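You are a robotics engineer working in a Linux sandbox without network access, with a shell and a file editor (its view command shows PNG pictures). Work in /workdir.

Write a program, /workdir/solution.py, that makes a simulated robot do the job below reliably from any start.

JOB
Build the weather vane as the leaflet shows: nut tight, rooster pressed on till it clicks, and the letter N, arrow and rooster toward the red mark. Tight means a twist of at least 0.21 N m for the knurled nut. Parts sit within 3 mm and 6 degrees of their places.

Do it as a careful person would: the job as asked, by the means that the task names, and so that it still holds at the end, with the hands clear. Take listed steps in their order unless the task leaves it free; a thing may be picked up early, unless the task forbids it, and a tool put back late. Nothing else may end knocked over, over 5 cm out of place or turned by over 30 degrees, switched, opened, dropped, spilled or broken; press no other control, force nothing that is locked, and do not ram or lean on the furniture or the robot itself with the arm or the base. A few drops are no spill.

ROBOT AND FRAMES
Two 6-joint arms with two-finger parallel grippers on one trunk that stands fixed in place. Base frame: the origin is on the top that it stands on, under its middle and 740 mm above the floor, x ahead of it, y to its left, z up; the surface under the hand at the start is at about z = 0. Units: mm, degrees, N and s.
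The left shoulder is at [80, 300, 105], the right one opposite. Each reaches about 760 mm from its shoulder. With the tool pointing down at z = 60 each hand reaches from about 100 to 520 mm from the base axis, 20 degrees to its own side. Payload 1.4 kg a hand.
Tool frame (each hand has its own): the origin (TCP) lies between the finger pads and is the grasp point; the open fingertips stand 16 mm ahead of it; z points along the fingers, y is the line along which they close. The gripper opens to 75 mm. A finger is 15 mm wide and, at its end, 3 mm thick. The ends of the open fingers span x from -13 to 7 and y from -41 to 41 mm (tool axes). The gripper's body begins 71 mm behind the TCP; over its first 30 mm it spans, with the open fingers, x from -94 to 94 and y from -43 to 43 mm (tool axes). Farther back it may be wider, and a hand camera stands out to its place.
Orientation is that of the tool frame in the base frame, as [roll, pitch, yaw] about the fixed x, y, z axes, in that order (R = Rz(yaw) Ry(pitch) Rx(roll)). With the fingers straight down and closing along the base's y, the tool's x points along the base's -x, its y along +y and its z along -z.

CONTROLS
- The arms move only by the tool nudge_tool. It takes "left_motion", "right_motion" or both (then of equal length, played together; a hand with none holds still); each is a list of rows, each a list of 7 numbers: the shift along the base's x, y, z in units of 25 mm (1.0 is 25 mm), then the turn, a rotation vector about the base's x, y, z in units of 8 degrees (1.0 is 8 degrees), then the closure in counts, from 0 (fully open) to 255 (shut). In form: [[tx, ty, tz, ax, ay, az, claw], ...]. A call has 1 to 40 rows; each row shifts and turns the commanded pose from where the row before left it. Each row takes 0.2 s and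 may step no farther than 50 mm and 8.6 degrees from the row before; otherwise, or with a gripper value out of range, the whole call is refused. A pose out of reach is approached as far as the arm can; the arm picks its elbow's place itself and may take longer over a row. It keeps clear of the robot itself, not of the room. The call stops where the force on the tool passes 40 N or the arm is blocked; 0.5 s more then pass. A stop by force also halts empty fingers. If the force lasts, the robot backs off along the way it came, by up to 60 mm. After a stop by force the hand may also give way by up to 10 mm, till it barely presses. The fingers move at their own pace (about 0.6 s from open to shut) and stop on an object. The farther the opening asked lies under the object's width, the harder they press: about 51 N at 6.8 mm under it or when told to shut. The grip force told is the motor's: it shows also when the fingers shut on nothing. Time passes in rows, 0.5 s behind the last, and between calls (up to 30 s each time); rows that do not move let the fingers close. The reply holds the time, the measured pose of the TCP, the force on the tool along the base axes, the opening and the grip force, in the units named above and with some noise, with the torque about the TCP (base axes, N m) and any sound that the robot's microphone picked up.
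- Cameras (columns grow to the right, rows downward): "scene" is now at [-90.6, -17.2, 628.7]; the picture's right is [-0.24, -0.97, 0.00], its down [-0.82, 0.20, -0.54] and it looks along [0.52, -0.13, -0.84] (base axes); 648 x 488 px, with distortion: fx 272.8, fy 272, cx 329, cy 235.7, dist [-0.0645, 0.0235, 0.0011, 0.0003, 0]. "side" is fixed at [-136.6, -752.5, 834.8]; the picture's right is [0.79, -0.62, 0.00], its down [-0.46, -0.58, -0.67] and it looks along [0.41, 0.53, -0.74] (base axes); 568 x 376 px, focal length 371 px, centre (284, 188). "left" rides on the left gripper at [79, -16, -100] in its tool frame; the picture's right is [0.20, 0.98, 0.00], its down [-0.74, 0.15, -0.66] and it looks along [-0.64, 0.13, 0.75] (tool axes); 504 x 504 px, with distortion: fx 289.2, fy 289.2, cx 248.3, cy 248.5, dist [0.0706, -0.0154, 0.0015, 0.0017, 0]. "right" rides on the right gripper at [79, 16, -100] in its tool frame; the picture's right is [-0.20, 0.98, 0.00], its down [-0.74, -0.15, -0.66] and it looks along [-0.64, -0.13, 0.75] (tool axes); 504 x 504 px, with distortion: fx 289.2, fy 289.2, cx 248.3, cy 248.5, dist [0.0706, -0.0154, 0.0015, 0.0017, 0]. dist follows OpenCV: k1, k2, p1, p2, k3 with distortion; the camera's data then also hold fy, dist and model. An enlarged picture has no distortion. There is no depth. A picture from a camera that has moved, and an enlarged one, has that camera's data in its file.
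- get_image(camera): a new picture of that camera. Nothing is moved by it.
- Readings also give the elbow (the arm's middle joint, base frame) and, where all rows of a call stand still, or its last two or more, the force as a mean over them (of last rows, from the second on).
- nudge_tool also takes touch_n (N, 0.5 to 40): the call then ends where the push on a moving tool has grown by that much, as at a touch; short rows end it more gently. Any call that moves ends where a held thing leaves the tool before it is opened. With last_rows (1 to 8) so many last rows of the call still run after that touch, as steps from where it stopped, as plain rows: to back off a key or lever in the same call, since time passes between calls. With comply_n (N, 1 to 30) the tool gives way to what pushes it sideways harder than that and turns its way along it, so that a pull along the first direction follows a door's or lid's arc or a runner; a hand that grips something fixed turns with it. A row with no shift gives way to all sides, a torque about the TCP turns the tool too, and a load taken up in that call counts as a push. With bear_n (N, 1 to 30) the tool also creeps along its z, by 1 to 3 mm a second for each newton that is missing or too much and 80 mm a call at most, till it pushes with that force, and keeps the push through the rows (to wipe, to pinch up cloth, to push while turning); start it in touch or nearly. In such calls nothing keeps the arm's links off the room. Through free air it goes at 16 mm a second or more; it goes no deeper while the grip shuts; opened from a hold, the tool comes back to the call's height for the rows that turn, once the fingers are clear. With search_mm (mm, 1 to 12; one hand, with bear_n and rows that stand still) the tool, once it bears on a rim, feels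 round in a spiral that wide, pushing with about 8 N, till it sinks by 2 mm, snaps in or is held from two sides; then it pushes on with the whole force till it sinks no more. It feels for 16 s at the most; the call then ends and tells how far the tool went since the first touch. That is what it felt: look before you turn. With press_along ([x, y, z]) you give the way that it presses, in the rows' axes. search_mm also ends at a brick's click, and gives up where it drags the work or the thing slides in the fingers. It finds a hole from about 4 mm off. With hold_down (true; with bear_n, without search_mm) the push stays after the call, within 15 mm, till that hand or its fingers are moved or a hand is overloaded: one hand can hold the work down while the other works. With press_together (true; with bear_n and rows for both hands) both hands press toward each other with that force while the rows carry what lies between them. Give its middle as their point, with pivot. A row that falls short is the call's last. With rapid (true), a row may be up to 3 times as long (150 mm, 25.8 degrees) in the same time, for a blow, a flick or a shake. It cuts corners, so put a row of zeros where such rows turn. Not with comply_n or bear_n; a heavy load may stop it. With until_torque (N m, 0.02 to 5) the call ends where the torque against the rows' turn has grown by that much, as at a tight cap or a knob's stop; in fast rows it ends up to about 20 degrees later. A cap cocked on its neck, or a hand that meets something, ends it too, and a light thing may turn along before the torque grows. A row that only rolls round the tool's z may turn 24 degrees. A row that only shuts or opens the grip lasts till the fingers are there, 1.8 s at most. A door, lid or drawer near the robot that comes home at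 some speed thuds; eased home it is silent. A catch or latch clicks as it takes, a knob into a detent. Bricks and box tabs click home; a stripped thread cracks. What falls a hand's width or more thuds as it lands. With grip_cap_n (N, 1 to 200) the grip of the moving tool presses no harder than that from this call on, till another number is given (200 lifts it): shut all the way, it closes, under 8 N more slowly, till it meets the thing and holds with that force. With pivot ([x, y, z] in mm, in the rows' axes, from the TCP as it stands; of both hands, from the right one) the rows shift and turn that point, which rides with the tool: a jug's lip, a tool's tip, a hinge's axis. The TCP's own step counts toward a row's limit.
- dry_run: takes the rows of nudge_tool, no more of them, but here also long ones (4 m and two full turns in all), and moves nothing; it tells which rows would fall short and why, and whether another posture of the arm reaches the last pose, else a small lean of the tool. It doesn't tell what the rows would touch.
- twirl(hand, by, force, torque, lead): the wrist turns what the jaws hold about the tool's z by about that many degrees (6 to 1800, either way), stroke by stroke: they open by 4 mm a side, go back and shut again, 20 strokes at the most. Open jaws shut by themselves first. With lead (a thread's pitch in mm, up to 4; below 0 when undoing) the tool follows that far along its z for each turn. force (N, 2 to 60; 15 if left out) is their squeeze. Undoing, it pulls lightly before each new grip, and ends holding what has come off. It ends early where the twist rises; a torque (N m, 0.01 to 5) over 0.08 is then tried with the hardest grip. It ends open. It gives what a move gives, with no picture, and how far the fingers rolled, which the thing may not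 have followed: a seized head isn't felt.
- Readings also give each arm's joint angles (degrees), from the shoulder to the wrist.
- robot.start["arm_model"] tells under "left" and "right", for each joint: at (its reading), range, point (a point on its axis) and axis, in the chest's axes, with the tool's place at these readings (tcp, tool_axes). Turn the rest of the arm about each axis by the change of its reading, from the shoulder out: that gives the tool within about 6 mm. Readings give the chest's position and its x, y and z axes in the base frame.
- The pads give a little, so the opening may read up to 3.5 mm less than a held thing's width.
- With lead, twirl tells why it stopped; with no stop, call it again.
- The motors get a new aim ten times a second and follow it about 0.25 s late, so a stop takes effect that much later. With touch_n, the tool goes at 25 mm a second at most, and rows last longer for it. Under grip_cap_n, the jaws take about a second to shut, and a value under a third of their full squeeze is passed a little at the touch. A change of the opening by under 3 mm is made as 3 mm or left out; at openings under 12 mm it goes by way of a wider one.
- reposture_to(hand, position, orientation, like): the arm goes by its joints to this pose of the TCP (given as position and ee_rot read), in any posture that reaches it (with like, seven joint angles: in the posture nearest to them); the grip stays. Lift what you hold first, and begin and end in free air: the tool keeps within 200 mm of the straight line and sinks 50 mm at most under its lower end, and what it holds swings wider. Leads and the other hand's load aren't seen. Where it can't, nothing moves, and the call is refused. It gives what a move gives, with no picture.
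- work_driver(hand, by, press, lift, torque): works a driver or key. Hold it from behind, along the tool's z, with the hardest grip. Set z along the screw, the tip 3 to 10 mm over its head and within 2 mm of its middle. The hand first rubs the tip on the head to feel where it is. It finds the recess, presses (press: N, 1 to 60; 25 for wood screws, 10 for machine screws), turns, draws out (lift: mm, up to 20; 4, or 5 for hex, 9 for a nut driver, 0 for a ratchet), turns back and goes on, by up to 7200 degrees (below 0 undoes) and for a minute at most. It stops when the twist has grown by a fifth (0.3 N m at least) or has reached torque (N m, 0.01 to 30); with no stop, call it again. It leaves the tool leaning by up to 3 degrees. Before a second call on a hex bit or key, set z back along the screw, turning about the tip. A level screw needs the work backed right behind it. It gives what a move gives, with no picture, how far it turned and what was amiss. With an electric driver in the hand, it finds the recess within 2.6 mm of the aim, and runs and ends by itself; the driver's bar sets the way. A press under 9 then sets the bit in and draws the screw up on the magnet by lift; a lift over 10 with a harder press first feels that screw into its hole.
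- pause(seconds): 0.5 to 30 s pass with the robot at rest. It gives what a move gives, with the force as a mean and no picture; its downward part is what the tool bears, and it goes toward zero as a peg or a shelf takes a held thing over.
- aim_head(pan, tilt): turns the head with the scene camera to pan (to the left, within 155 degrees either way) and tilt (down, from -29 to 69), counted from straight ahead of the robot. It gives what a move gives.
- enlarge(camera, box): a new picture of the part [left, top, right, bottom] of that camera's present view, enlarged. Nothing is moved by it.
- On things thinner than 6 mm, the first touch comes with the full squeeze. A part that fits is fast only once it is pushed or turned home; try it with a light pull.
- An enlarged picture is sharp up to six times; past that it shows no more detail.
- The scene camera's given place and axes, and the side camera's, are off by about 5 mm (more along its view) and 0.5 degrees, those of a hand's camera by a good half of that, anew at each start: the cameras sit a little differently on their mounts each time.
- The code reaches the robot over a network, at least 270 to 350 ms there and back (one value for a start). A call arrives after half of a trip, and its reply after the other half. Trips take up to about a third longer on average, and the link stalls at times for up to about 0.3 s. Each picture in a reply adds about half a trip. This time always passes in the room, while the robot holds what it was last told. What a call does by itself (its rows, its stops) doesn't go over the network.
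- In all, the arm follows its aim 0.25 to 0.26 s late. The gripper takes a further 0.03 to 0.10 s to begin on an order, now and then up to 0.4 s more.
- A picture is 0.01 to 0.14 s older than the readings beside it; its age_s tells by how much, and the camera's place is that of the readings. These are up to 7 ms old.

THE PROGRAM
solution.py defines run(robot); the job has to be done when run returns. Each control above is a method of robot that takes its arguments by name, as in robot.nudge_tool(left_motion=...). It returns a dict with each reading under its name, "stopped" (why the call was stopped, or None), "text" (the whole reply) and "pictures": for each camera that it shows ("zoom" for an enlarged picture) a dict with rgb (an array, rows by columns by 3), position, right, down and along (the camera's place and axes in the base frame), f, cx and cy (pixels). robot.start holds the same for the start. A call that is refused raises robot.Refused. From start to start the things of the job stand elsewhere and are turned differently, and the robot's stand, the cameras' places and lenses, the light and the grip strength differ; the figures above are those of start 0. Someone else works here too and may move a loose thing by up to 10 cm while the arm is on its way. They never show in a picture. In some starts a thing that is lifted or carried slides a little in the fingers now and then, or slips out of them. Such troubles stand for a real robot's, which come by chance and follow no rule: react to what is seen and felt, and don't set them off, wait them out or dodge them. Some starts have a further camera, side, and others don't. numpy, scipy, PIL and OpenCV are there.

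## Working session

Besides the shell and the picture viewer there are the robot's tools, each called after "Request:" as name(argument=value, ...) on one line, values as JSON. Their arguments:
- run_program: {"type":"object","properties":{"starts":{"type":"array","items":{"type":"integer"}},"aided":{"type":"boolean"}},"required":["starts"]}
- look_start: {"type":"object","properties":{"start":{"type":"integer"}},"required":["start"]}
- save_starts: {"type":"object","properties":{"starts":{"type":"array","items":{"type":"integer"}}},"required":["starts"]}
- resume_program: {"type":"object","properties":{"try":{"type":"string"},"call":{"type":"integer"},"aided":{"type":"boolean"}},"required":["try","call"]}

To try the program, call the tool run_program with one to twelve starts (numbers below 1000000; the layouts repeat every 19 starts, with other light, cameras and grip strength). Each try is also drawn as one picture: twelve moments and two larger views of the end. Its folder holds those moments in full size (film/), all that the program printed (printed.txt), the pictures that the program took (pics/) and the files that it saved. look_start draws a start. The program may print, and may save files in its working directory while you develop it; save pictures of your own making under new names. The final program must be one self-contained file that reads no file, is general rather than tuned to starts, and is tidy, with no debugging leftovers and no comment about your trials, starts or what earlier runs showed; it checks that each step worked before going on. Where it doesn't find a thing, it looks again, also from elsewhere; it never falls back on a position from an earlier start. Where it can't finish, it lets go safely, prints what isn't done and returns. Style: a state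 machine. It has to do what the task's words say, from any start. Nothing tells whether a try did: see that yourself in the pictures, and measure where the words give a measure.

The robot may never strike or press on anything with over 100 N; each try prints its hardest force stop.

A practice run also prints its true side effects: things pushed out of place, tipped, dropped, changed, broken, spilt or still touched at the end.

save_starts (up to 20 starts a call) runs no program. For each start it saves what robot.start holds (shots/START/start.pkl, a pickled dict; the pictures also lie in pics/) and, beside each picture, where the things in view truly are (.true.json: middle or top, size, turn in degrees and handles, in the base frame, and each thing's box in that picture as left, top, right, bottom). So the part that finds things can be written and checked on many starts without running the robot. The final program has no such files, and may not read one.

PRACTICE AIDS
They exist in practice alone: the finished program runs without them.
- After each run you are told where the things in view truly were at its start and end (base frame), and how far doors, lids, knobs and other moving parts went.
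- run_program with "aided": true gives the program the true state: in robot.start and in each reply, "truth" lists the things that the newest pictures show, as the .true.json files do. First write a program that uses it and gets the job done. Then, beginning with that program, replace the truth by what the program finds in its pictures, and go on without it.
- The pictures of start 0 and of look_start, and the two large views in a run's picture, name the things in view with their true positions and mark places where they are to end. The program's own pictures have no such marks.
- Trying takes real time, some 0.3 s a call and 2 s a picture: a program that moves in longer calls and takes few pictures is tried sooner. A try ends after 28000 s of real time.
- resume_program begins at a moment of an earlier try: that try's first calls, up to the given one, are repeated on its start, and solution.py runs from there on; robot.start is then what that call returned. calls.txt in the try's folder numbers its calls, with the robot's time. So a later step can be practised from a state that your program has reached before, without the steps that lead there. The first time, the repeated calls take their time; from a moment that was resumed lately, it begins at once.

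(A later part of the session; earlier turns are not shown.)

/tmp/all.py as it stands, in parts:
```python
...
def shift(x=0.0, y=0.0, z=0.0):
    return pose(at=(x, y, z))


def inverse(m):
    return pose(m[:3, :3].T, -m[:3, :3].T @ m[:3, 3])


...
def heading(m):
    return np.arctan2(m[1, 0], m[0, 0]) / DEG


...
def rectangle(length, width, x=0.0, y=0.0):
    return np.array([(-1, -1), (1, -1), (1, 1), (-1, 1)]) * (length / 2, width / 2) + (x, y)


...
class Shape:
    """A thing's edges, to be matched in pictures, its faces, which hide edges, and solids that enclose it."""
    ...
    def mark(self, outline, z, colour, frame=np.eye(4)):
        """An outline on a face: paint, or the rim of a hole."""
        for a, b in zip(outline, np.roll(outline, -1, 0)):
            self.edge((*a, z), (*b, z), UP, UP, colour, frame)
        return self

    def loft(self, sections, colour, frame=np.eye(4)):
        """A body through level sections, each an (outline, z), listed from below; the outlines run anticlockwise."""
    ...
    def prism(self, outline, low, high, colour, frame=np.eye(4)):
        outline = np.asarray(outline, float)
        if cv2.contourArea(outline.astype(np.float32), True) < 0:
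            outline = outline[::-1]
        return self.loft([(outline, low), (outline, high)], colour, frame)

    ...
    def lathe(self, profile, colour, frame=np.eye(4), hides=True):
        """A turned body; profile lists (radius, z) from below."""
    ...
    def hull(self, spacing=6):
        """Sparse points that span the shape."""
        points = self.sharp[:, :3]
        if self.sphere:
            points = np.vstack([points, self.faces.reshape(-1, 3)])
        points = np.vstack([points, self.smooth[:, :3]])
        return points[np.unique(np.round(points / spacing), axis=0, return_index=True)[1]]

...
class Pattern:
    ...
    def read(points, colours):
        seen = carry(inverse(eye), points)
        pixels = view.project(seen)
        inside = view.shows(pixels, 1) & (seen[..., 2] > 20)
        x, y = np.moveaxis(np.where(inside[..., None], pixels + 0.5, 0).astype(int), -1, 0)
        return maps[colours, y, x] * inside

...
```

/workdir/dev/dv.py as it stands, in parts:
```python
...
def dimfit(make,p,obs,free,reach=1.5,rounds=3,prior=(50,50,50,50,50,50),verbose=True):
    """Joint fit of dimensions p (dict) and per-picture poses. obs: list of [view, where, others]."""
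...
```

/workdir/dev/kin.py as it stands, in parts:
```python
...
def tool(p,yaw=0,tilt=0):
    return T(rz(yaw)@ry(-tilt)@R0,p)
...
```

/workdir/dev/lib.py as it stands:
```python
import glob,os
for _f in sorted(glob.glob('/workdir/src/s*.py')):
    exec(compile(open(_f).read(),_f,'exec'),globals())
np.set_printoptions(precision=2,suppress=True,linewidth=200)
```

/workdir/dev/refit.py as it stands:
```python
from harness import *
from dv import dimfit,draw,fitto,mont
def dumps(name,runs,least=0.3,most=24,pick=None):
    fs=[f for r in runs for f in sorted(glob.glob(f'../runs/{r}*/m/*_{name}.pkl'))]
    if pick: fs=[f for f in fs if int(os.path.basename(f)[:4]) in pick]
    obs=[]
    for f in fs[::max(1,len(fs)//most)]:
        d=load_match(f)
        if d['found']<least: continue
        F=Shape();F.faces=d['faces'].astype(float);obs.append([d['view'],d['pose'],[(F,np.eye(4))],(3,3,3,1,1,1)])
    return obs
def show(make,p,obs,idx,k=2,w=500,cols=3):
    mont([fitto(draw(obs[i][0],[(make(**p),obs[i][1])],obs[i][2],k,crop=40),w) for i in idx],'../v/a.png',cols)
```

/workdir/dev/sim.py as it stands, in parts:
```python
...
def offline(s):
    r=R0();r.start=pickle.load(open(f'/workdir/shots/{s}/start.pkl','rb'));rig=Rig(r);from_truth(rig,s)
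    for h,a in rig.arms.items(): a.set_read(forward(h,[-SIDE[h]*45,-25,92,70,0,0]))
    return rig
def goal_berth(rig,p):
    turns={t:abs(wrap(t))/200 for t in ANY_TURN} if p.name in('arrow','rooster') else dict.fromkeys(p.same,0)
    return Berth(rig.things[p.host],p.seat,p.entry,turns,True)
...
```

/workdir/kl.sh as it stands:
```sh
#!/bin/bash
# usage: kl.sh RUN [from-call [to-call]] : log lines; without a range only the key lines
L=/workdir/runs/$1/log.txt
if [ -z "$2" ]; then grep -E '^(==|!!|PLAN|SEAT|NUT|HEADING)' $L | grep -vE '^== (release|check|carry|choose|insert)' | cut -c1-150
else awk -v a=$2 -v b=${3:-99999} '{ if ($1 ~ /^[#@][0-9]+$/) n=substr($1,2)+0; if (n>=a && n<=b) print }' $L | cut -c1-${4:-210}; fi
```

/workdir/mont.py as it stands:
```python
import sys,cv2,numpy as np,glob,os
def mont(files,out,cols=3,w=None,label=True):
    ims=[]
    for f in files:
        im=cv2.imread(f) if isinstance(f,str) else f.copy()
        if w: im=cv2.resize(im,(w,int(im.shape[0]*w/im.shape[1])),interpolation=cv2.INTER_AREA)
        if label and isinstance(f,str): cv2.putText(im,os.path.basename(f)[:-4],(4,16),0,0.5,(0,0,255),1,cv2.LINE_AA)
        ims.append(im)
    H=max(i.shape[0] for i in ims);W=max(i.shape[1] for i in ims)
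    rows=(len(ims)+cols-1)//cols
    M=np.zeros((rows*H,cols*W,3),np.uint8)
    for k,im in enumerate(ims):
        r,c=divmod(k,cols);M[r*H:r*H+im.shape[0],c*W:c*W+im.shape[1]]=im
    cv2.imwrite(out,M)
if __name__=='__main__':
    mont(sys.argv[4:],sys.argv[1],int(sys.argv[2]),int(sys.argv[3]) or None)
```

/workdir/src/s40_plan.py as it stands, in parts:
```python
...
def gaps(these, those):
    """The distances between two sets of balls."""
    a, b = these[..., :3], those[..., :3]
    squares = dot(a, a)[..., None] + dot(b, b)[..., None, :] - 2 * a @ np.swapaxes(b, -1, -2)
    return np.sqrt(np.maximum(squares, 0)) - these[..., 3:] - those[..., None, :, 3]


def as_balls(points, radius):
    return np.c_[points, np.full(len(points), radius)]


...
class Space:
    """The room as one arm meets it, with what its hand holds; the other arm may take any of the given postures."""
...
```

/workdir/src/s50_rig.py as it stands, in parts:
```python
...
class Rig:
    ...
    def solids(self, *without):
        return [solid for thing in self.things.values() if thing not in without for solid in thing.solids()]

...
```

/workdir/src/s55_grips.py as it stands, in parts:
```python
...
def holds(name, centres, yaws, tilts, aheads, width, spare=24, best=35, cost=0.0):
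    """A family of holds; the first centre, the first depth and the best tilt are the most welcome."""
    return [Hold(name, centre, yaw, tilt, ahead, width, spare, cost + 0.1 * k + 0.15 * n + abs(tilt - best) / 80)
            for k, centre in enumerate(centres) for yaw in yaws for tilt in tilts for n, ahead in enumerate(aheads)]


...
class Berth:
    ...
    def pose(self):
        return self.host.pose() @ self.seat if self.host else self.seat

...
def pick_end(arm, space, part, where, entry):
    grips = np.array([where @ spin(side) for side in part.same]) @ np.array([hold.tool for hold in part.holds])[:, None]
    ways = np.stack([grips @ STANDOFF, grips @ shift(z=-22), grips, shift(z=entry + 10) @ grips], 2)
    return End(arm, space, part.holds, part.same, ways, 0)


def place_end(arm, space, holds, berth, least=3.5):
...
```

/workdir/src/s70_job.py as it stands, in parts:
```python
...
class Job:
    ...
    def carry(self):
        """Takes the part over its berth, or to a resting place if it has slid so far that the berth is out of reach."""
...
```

```bash
cd /workdir && ./kl.sh 024_start9 534 550 170; ./kl.sh 024_start4 108 123 170 | tail -42;  ./kl.sh 024_start4 158 172 170
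```

```text
#534 t1017.5 r n6 d[-47. -16.3 58.7 0.1 0.1 0. ] c255 -> p[439.4, 118.6, 130.2] F[3.4, 4.5, 0.3] M[0.0, 0.05, 0.0] gap21.3/55 
#535 t1023.1 r n24 d[ -52.6 -220.1 169.5 -4.3 -8.4 36.4] c255 -> p[386.1, -102.0, 301.2] F[1.0, -0.6, -0.2] M[-0.02, -0.01, 0.0] gap21.3/55 
#536 t1027.1 l n15 d[ -1.8 -401.8 23.6 -0.7 -11.1 -84.8] c0 -> p[238.7, 51.8, 303.8] F[0.3, 0.1, 0.1] M[0.01, 0.03, -0.04] gap74.8/0 
== insert arrow call 536 t1027 real1524
PLAN arrow right tilt 42 w 21.8 cost 0.7 side 0 turn 240 -> mast True
 @537 mast found 0.69 n45 off[-0. -2.8 -0.9 0.2 -0. 0. ] sd[2.2 2. 2.4 0.6 2.5 0.6] cpu0.1
 @537 arrow found 0.45 n455 off[-0.2 -0.7 5.5 0.1 -0.6 1.8] sd[1.6 1.6 2.3 0.4 0.4 0.7] cpu0.1
 @537 arrow found 0.44 n458 off[ 0. -0.5 4.8 0.2 -0.6 2.3] sd[3. 2.9 2.4 1.6 1.6 4. ] cpu0.1
 @538 mast found 0.84 n50 off[ 0.2 0.2 0.2 -0. -0. -0.1] sd[1.8 1.6 1.9 0.5 2.5 0.5] cpu0.1
 @538 arrow found 0.84 n378 off[ 0. 0.2 -0.6 -0.2 0.1 -0. ] sd[0.2 0.3 0.8 0.6 0.3 0.2] cpu0.0
OFF arrow [ 1.36 1.19 40.2 0.01 -0.87 -0.26] grip [ 0.2 0.02 -0.3 -0.04 -0.17 -0.05]
#539 t1030.2 r n3 d[ 0.6 0.2 -10.1 -0.4 -0.7 0.2] c255 -> p[387.6, -101.4, 290.1] F[-0.1, 0.2, 1.1] M[-0.02, 0.02, 0.04] gap21.3/55 
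#540 t1031.2 r n1 d[-1.6 0.2 1.6 -0.4 -0.3 0.3] c255 -> p[386.6, -101.1, 292.6] F[-0.9, -1.0, -2.8] M[0.04, 0.02, 0.01] gap21.3/56 
#541 t1032.3 r n1 d[-0.6 -0.1 -0.9 -0.1 0.2 -0. ] c255 -> p[385.6, -100.8, 292.0] F[0.9, 0.8, 0.8] M[-0.02, 0.02, 0.0] gap21.3/55 
 @542 mast found 0.78 n49 off[-0. -0.3 0.4 -0. -0. -0. ] sd[0.8 1.4 2.1 0.6 2.5 0.4] cpu0.1
 @542 arrow found 0.38 n472 off[-0.2 -1.3 6.1 0.1 -0.5 0.9] sd[1.4 1.1 2. 0.4 0.4 0.5] cpu0.0
 @542 arrow found 0.37 n474 off[-0.1 -1.8 7.9 0.1 -0.6 1.7] sd[2.9 2.7 2.1 1.6 1.6 4. ] cpu0.1
 @543 mast found 0.84 n40 off[-0.1 -2.2 0.7 -0.1 -0. -0. ] sd[0.8 1.3 1.8 0.5 2.5 0.4] cpu0.1
 @543 arrow found 0.87 n381 off[ 0. 0.1 -0.5 -0. 0.1 -0. ] sd[0.2 0.3 0.7 0.4 0.3 0.2] cpu0.0
OFF arrow [ 1.16 0.53 31.52 0.06 0.15 0.23] grip [ 0.29 0.02 -0.47 -0.09 -0.22 -0.09]
#544 t1036.5 r n9 d[ 0.4 1. -32.8 -0. 0. -0.1] c255 {'touch_n': 15} -> p[387.2, -99.8, 263.0] F[-0.4, -0.1, 6.4] M[-0.16, 0.2, 0.03] gap21.3/56 
 @545 arrow found 0.54 n410 off[-0.8 -2. 1.2 0.2 -0.9 0.7] sd[1.4 1.2 2.1 0.4 0.4 0.5] cpu0.1
 @545 arrow found 0.55 n412 off[-0.6 -2.2 1.4 0.3 -1. 1.2] sd[2.9 2.8 2.1 1.6 1.6 4. ] cpu0.1
 @546 arrow found 0.81 n385 off[-0. 0.1 -0.7 0.2 0.1 -0. ] sd[0.1 0.3 0.7 0.3 0.2 0.2] cpu0.1
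 @548 arrow found 0.43 n406 off[-0.4 -0.8 3.1 -0.1 -0.6 0.1] sd[1.4 1.2 2.1 0.4 0.4 0.4] cpu0.1
 @548 arrow found 0.49 n464 off[-0.1 -0.4 1.3 0.1 -0.3 0.8] sd[ 7.6 7.6 2.7 4.6 4.6 11.9] cpu0.1
 @549 arrow found 0.71 n552 off[ 0.1 -0. -0.5 0.2 -0. -0. ] sd[0.1 0.3 0.7 0.3 0.2 0.2] cpu0.0
 @549 arrow found 0.56 n567 off[ 0.4 0.8 -9.5 8.9 3.1 -0.6] sd[ 2.1 7.4 7.5 11.8 4.8 4.7] cpu0.1
!! TROUBLE insert arrow call 550 Trouble('the mast is not to be seen')
== recover arrow call 550 t1036 real1565
#108 t206.6 r n33 d[178.8 412.1 164.3 -15.8 17.8 78.2] c255 -> p[387.4, -296.0, 258.4] F[0.0, -0.2, 0.5] M[-0.03, 0.03, 0.01] gap26.3/53 
#109 t211.7 l n21 d[ 116.6 -609.1 -6.2 -7.7 -20. -129.5] c0 -> p[373.6, -153.6, 299.7] F[0.3, -0.4, 0.7] M[0.02, 0.0, 0.05] gap75.0/0 
== insert sleeve call 109 t212 real239
PLAN sleeve right tilt 46 w 28 cost 3.3 side 0 turn 270 -> mast True
 @110 mast found 0.84 n95 off[3.7 1.2 0.6 0. 0.2 0.2] sd[1.7 1.5 1.9 0.6 0.8 0.4] cpu0.1
 @110 sleeve found 0.97 n72 off[-0.4 0.2 -0.3 -0.2 -0.4 1.4] sd[1.8 1.6 2.1 0.5 0.8 0.6] cpu0.0
 @111 mast found 0.56 n148 off[-1.1 -0.4 -0.1 -0.1 -1.1 0.1] sd[1.6 1.1 1.2 0.4 0.8 0.5] cpu0.1
 @111 sleeve found 0.93 n174 off[ 0.1 0.4 -1.3 -0.4 0.1 0.1] sd[0.2 0.2 0.7 0.4 0.8 0.3] cpu0.0
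OFF sleeve [ -1.8 2.7 180.68 -0.25 -1.48 0.8 ] grip [ 0.5 0.1 -1.03 0.01 -1.3 -0.04]
#112 t214.6 r n2 d[ 1.1 -2.7 -5.5 0.2 1.5 -0.8] c255 -> p[389.6, -298.0, 253.7] F[-0.9, 0.4, -1.1] M[0.03, -0.02, 0.02] gap26.3/53 
#113 t215.7 r n1 d[-0.1 -0.5 -2.1 0.1 0.4 -0.1] c255 -> p[390.2, -298.7, 252.3] F[-1.5, 0.4, -1.6] M[0.02, -0.01, 0.01] gap26.3/53 
#114 t216.8 r n1 d[-0.7 0.2 -0.7 -0. -0.1 0.2] c255 -> p[389.7, -298.5, 250.5] F[-0.3, -0.1, 1.4] M[-0.01, 0.01, 0.04] gap26.3/53 
 @115 mast found 0.76 n152 off[ 0.1 0.8 -1. -0. 0.1 0.1] sd[0.4 1.2 1.4 0.4 0.7 0.3] cpu0.1
 @115 sleeve found 1.00 n70 off[-0.1 0.2 0.1 -0.1 -0. 0.1] sd[0.4 0.6 1.4 0.4 0.8 0.3] cpu0.0
 @116 mast found 0.57 n157 off[-0.1 0.9 -1.1 -0.1 -0.6 0.3] sd[0.5 0.9 0.9 0.3 0.6 0.2] cpu0.0
 @116 sleeve found 0.93 n174 off[ 0. 0.2 -0.7 -0.1 0. 0.1] sd[0.2 0.2 0.7 0.3 0.8 0.2] cpu0.0
OFF sleeve [ -0.32 0.46 173.53 -0.08 0.2 0.44] grip [ 0.72 0.14 -1.44 -0.01 -1.37 -0.03]
#117 t224.7 r n28 d[ 1.2 -0.7 -125.1 0.1 -0.1 -0.4] c255 {'touch_n': 15} -> p[391.7, -300.2, 132.1] F[-6.1, 0.3, 10.0] M[0.01, -0.23, -0.03] gap26.3/53 
 @118 sleeve found 1.00 n47 off[ 1.3 0.8 -0.5 -0. -0. 0.1] sd[1.3 1.4 1.7 0.4 0.8 0.4] cpu0.1
 @119 base found 0.76 n67 off[ 0.6 -0.3 0.5 0.1 0.3 0.4] sd[1.2 0.8 0.9 0.3 0.3 0.3] cpu0.1
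 @119 mast found 0.54 n232 off[-0.4 -0.2 0.7 1.3 0.6 0.2] sd[0.6 0.5 0.8 0.7 1.1 0.7] cpu0.1
 @119 sleeve found 0.92 n142 off[ 0. 0.1 -0.4 -0.1 0. 0. ] sd[0.1 0.2 0.6 0.2 0.7 0.2] cpu0.0
 @121 sleeve found 0.97 n33 off[ 0.1 -0. -0. 0. 0. -0. ] sd[0.4 1. 1.2 0.3 0.8 0.3] cpu0.0
 @122 base found 0.86 n269 off[-0.4 -1.4 2. -0.1 -0.1 0. ] sd[0.5 0.7 0.8 0.2 0.2 0.2] cpu0.0
 @122 mast found 0.33 n319 off[-0. 0.6 -0.7 0.3 0.9 0.2] sd[0.6 0.5 0.7 0.7 1.1 0.7] cpu0.1
 @122 sleeve found 0.86 n143 off[ 0. 0.2 -0.5 -0.1 -0. -0.1] sd[0.1 0.2 0.6 0.2 0.7 0.2] cpu0.0
!! TROUBLE insert sleeve call 123 Trouble('the mast is not to be seen')
== recover sleeve call 123 t225 real272
#158 t287.1 r n4 d[-25. 0.5 24.5 -0. 0. -0. ] c119 -> p[344.0, -297.6, 182.5] F[1.4, 0.3, 0.8] M[0.0, -0.04, -0.02] gap40.2/0 
#159 t290.0 r n9 d[-133.3 -41.4 -11.6 -4.4 2.2 -50.2] c0 -> p[211.0, -339.2, 170.9] F[0.6, 1.6, 1.6] M[-0.04, 0.02, -0.01] gap75.0/0 
 @160 large ball found 0.90 n312 off[-3.6 -0.3 1.3 0.3 -1.7 -0.6] sd[3.6 2. 3.8 0.5 1.8 0.4] cpu0.1
#161 t294.5 r n15 d[ 39.6 -51.7 -127.3 0.4 0.4 -1.5] c0 -> p[249.7, -391.0, 44.5] F[0.1, 0.7, 0.9] M[0.0, 0.03, -0.04] gap75.0/0 
 @162 large ball found 0.29 n284 off[ 1.6 -0.5 -8.9 2.4 -0.8 1.8] sd[1.8 1.4 2. 0.4 1.7 0.4] cpu0.1
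 @162 large ball found 0.21 n184 off[ 2.3 -0.6 -7.8 2.7 -0.1 2.2] sd[4.3 1.7 4.5 1.2 4.3 1.1] cpu0.1
!! TROUBLE pick large ball call 162 Trouble('the large ball is not where it was')
== recover large ball call 162 t294 real359
#163 t296.4 r n1 d[-0.8 -0.1 0.8 -0. -0.1 -0.1] c0 -> p[249.2, -391.0, 45.3] F[0.3, -0.5, -1.4] M[0.0, -0.01, -0.02] gap75.0/0 
#164 t297.5 l n1 d[-0.4 -0.9 0.4 0.5 0. -0.6] c0 -> p[256.4, 455.0, 302.8] F[0.3, 0.2, 1.7] M[-0.02, 0.03, -0.01] gap75.0/0 
== choose large ball call 164 t298 real361
== find large ball call 164 t298 real361
 @166 large ball found 0.05 n120 off[ -3. 3.3 -10. -0.3 -0.1 0.2] sd[8.2 2.1 8.3 0.7 4. 0.4] cpu0.1
 @167 large ball found 0.46 n217 off[-1.2 0.9 2.8 0.3 -1.2 0.3] sd[8.2 2. 8.3 0.7 4. 0.4] cpu0.1
#168 t301.8 r n7 d[-42.7 54.6 68.6 -0.1 0.1 -0.1] c0 -> p[206.8, -335.6, 111.8] F[-0.6, -0.3, -1.3] M[0.02, -0.03, 0.04] gap75.0/0 
#169 t304.5 r n9 d[ 39.2 -116.2 177.5 2.9 0.5 11.7] c0 -> p[246.4, -454.2, 290.6] F[0.0, 0.0, -1.3] M[-0.06, 0.01, -0.04] gap75.0/0 
 @172 large ball found 0.91 n312 off[-1.5 -4. -0.2 -0.2 -5.1 -7.8] sd[8.2 6.9 5.4 0.2 2.1 3.4] cpu0.1
== choose large ball call 172 t304 real371
== pick large ball call 172 t304 real376
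PLAN large ball right tilt 46 w 56 cost 2.5 side 315 turn 270 -> mast True
```

```bash
cd /workdir && A=runs/024_start9/ov; B=runs/024_start4/ov; python3 mont.py v/a.png 4 480 $A/0537.jpg $A/0542.jpg $A/0543.jpg $A/0545.jpg $A/0546.jpg $B/0116.jpg $B/0118.jpg $B/0119.jpg $B/0122.jpg $B/0160.jpg $B/0162.jpg $B/0167.jpg
```

```text
(no output)
```

View /workdir/v/a.png

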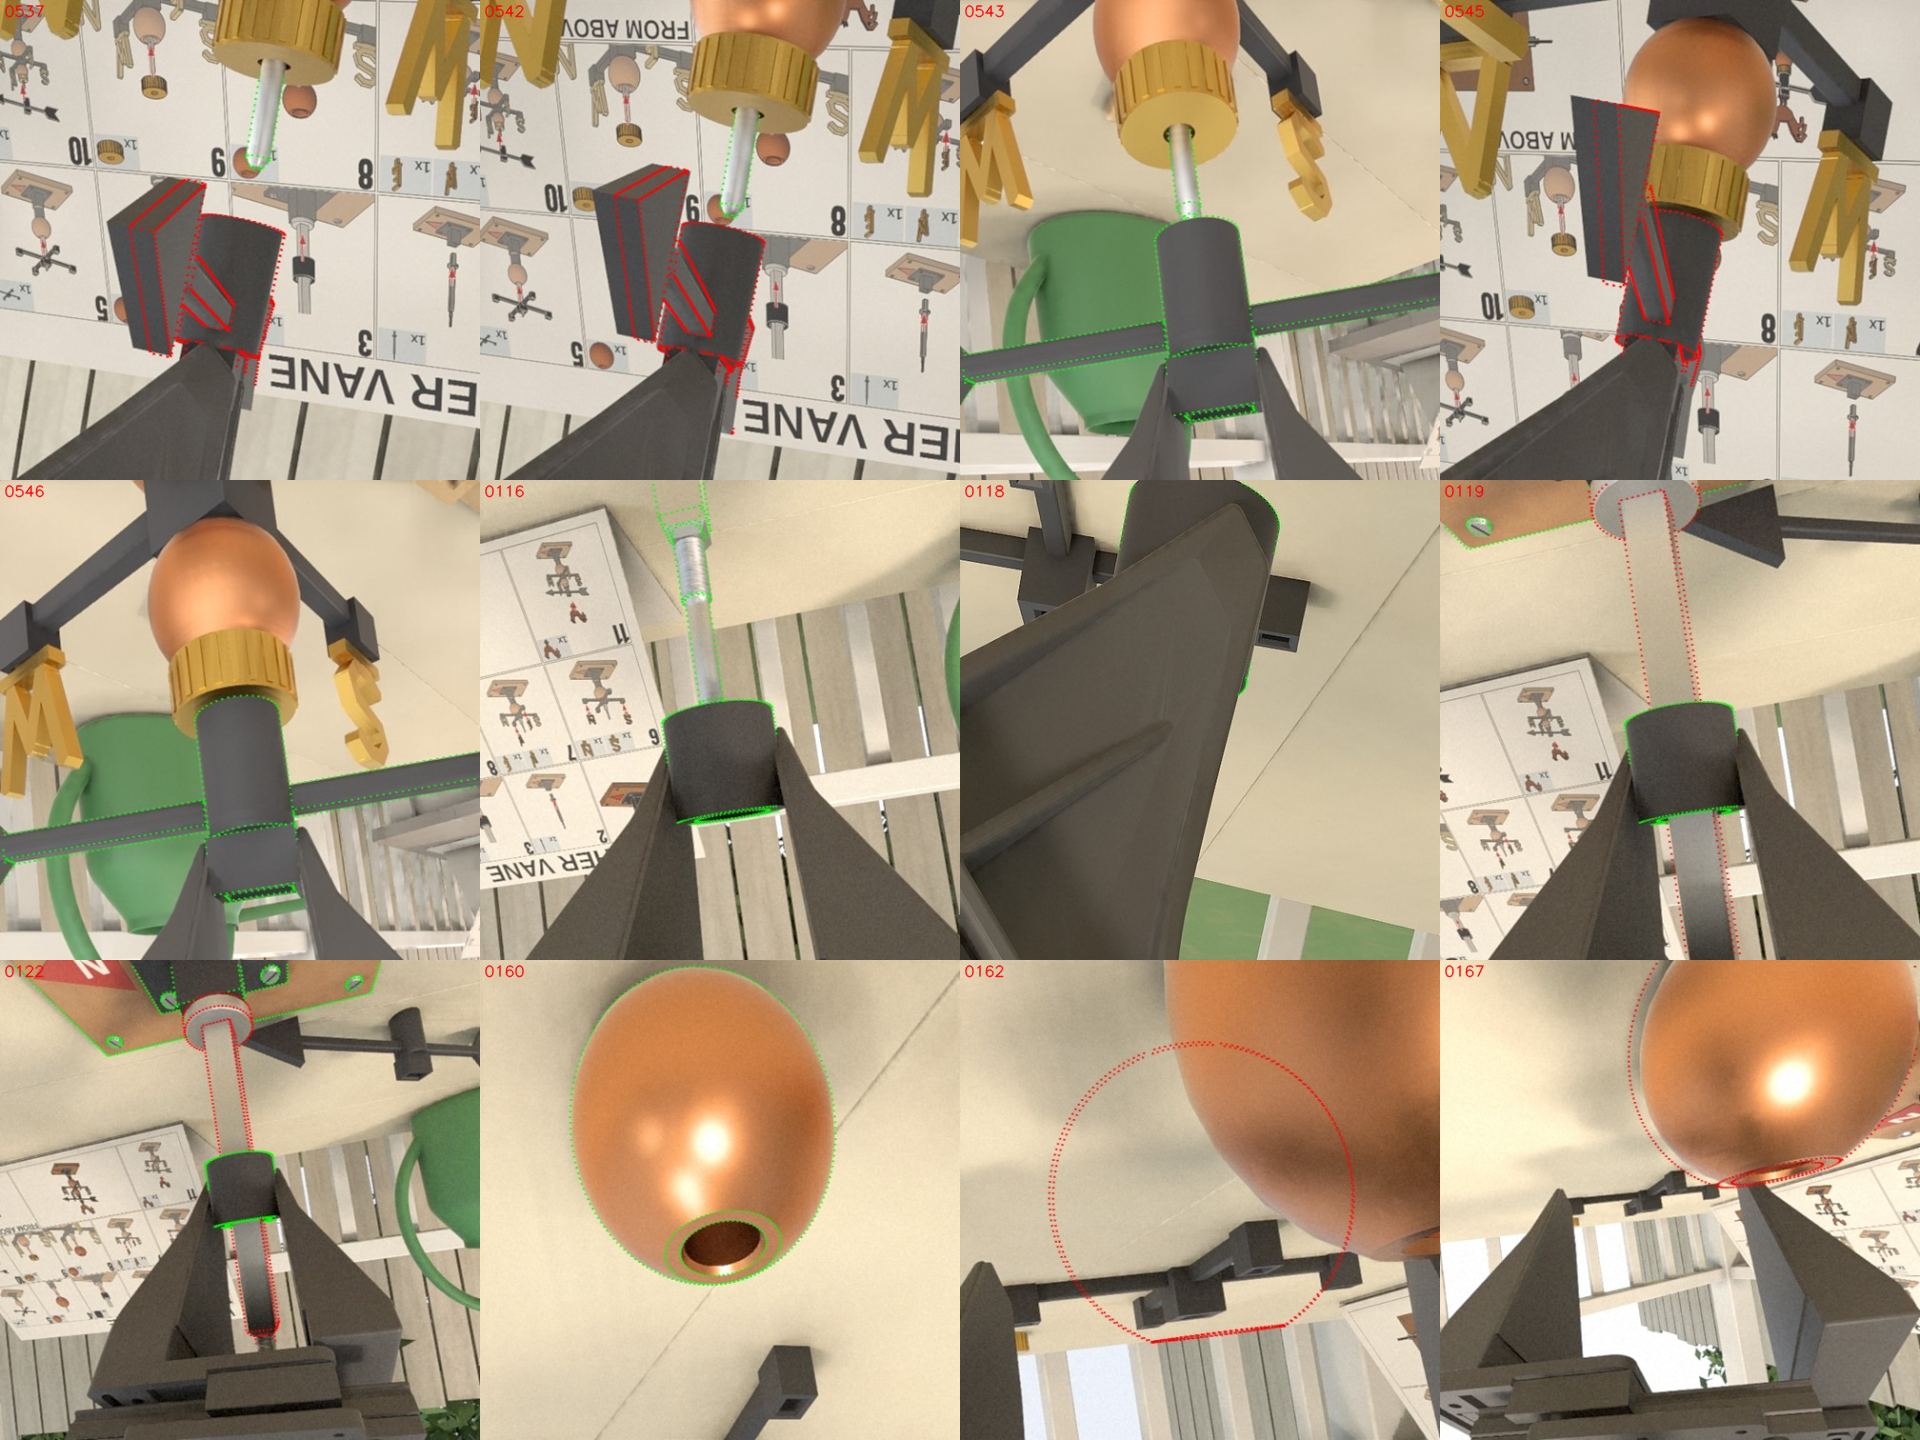

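```bash
cd /workdir/dev && cat > h1.py <<'EOF'
from refit import *
def make(ht=10,tt=4,hx=92,hh=16.5,tip=135.5,tx=-122,th=18.7,st=6.2,tipt=10):
    shape = Shape(1.5).lathe([(10.85, 0), (10.85, 31.8)], BLACK).box(21.8, 13.6, 31.8, 46, BLACK)
    shape.mark(rectangle(16.5, 8.3), 46, BLACK).box(hx-10.9, st, 21.1, 27.5, BLACK, (hx+10.9)/2).box(54, st, 21.1, 27.5, BLACK, -37.9)
    shape.loft([(rectangle(2*hh,ht),hx),(rectangle(0.3,tipt),tip)],BLACK,shift(z=24.3)@pose(ry(90)))
    tail = np.array([(-64.8,27.5),(-77.8,24.3+th),(tx,24.3+th),(-106,24.3),(tx,24.3-th),(-77.8,24.3-th),(-64.8,21.1)])
    return shape.prism(tail, -tt/2, tt/2, BLACK, UPRIGHT)
import inspect as I
p={k:v.default for k,v in I.signature(make).parameters.items()}
obs=dumps('arrow',['024_start9'],0.3,40)+dumps('arrow',['024_start4'],0.3,40)+dumps('arrow',['019','018'],0.45,16)
print(len(obs))
free=['ht','tipt','tt','hx','hh','tip','tx','th','st']
for r in (3,2,1.5): p=dimfit(make,p,obs,free,r,3)
show(make,p,obs,[0,1,4,6,8,20,22,25,27,40,45,50][:12],1,480,4)
EOF
time python3 h1.py
```

```text
49
{'ht': (7.29, 0.05), 'tipt': (7.29, 0.06), 'tt': (3.99, 0.03), 'hx': (93.13, 0.15), 'hh': (16.0, 0.04), 'tip': (136.18, 0.23), 'tx': (-122.29, 0.17), 'th': (18.86, 0.03), 'st': (5.32, 0.04)} support [0.58 0.77 0.8  0.88]
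{'ht': (7.33, 0.05), 'tipt': (7.4, 0.06), 'tt': (4.01, 0.03), 'hx': (92.88, 0.15), 'hh': (15.94, 0.04), 'tip': (135.8, 0.22), 'tx': (-122.2, 0.17), 'th': (18.88, 0.03), 'st': (5.18, 0.04)} support [0.57 0.8  0.85 0.91]
{'ht': (7.34, 0.05), 'tipt': (7.38, 0.06), 'tt': (4.01, 0.03), 'hx': (92.81, 0.15), 'hh': (15.94, 0.04), 'tip': (135.7, 0.22), 'tx': (-122.15, 0.17), 'th': (18.9, 0.03), 'st': (5.13, 0.04)} support [0.56 0.82 0.85 0.91]Traceback (most recent call last):
  File "/workdir/dev/h1.py", line 14, in <module>
    show(make,p,obs,[0,1,4,6,8,20,22,25,27,40,45,50][:12],1,480,4)
    ~~~~^^^^^^^^^^^^^^^^^^^^^^^^^^^^^^^^^^^^^^^^^^^^^^^^^^^^^^^^^^
  File "/workdir/dev/refit.py", line 13, in show
    mont([fitto(draw(obs[i][0],[(make(**p),obs[i][1])],obs[i][2],k,crop=40),w) for i in idx],'../v/a.png',cols)
                     ~~~^^^
IndexError: list index out of range

real	0m10.099s
user	0m13.600s
sys	0m0.096s
```

```bash
cd /workdir/dev && sed -i 's/\[0,1,4,6,8,20,22,25,27,40,45,50\]\[:12\]/[0,1,4,8,20,22,27,45]/' h1.py && python3 h1.py | tail -1
```

```text
{'ht': (7.34, 0.05), 'tipt': (7.38, 0.06), 'tt': (4.01, 0.03), 'hx': (92.81, 0.15), 'hh': (15.94, 0.04), 'tip': (135.7, 0.22), 'tx': (-122.15, 0.17), 'th': (18.9, 0.03), 'st': (5.13, 0.04)} support [0.56 0.82 0.85 0.91]
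```

View /workdir/v/a.png

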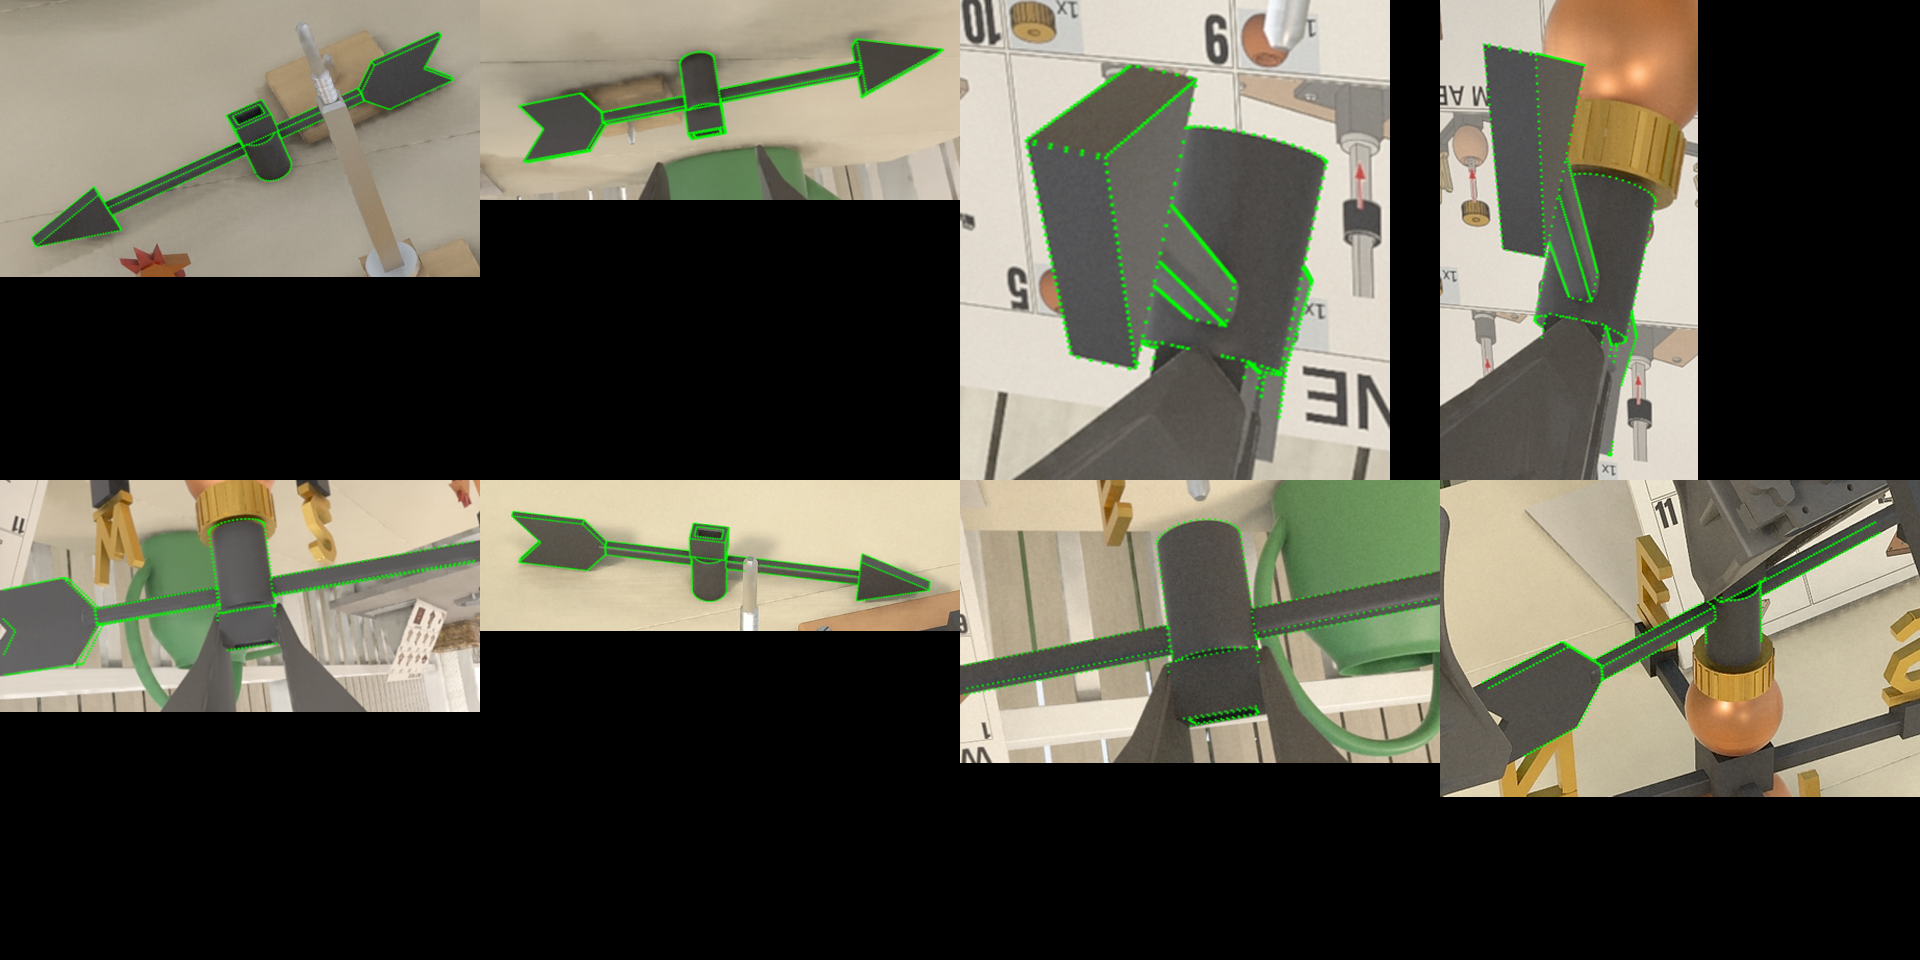

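```bash
cd /workdir/dev && python3 - <<'EOF'
s=open('h1.py').read()
s=s.replace(".box(hx-10.9, st, 21.1, 27.5, BLACK, (hx+10.9)/2).box(54, st, 21.1, 27.5, BLACK, -37.9)","\n    for a,b in ((-64.8,-10.4),(10.4,hx)): shape.lathe([(st/2,a),(st/2,b)],BLACK,shift(z=sz)@pose(ry(90)))")
s=s.replace("st=6.2,tipt=10","st=7,tipt=7.4,sz=24.3").replace("ht=10","ht=7.4").replace("'th','st']","'th','st','sz']")
open('h1.py','w').write(s)
EOF
python3 h1.py | tail -1
cat > p4.py <<'EOF'
from sim import *
import lib
for s in (12,15):
    rig=offline(s)
    for p in PARTS.values():
        if p.name!='rooster': rig.things[p.name].put(rig.things[p.host],p.seat,ON_TABLE)
    p=PARTS['rooster'];th=rig.things['rooster'];goal=goal_berth(rig,p)
    print(s,'rooster',th.pose()[:3,3],heading(th.pose()))
    for arm in rig.arms.values():
        sp=Space(arm.hand,75,rig.solids(th,rig.things['arrow']))
        a=pick_end(arm,sp,p,th.pose(),12);b=place_end(arm,sp,p.holds,goal)
        ok=[k for k in range(len(p.holds)) if np.isfinite(a.bounds[k])];ok2=[k for k in range(len(p.holds)) if np.isfinite(b.bounds[k])]
        print(arm.hand,'pick tilts',sorted({(p.holds[k].tilt,round(heading(p.holds[k].tool))) for k in ok}),'place',sorted({p.holds[k].tilt for k in ok2}))
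        for k in set(ok)&set(ok2):
            h=p.holds[k];pts=as_balls(carry(inverse(h.tool),SHAPES['rooster'].hull(4)),0)
            body=gaps(BODY_BALLS,pts).min()
            if body>2: print('  ',h.tilt,h.tool[:3,3],'body %.1f'%body,'costs %.1f %.1f'%(a.bounds[k],b.bounds[k]))
EOF
python3 p4.py
```

```text
{'ht': (7.36, 0.05), 'tipt': (7.39, 0.06), 'tt': (4.01, 0.03), 'hx': (92.59, 0.14), 'hh': (15.92, 0.04), 'tip': (135.32, 0.22), 'tx': (-122.01, 0.16), 'th': (18.95, 0.03), 'st': (7.64, 0.02), 'sz': (23.97, 0.02)} support [0.75 0.85 0.88 0.95]
12 rooster [333.27 394.93  26.  ] -71.0
right pick tilts [] place [46, 48, 50, 52, 54, 56, 58, 60, 62, 64, 66, 68, 70, 72, 74, 76, 78]
left pick tilts [(22, 0), (22, 180), (24, 0), (24, 180), (26, 0), (26, 180), (28, 0), (28, 180), (30, 0), (30, 180), (32, 0), (32, 180), (34, 0), (34, 180), (36, 0), (36, 180), (38, 0), (38, 180)] place [38, 40, 42, 44, 46, 48, 50, 52, 54, 56, 58, 60, 62, 64, 66, 68, 70, 72, 74, 76, 78]
   38 [ 2.46 -0.   30.15] body 2.6 costs 1.9 1.3
   38 [ 5.54 -0.   34.09] body 6.7 costs 2.0 1.5
   38 [ 2.46 -0.   36.15] body 5.5 costs 1.9 1.8
15 rooster [356.35 371.46  26.  ] -72.0
right pick tilts [] place [42, 44, 46, 48, 50, 52, 54, 56, 58, 60, 62, 64, 66, 68, 70, 72, 74, 76, 78]
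left pick tilts [(22, 0), (22, 180), (24, 0), (24, 180), (26, 0), (26, 180), (28, 0), (28, 180), (30, 0), (30, 180), (32, 0), (32, 180), (34, 0), (34, 180), (36, 180), (38, 180), (40, 180), (42, 180), (44, 180)] place [42, 44, 46, 48, 50, 52, 54, 56, 58, 60, 62, 64, 66, 68, 70, 72, 74, 76, 78]
   42 [-9.37  0.   37.4 ] body 3.8 costs 1.9 0.8
```

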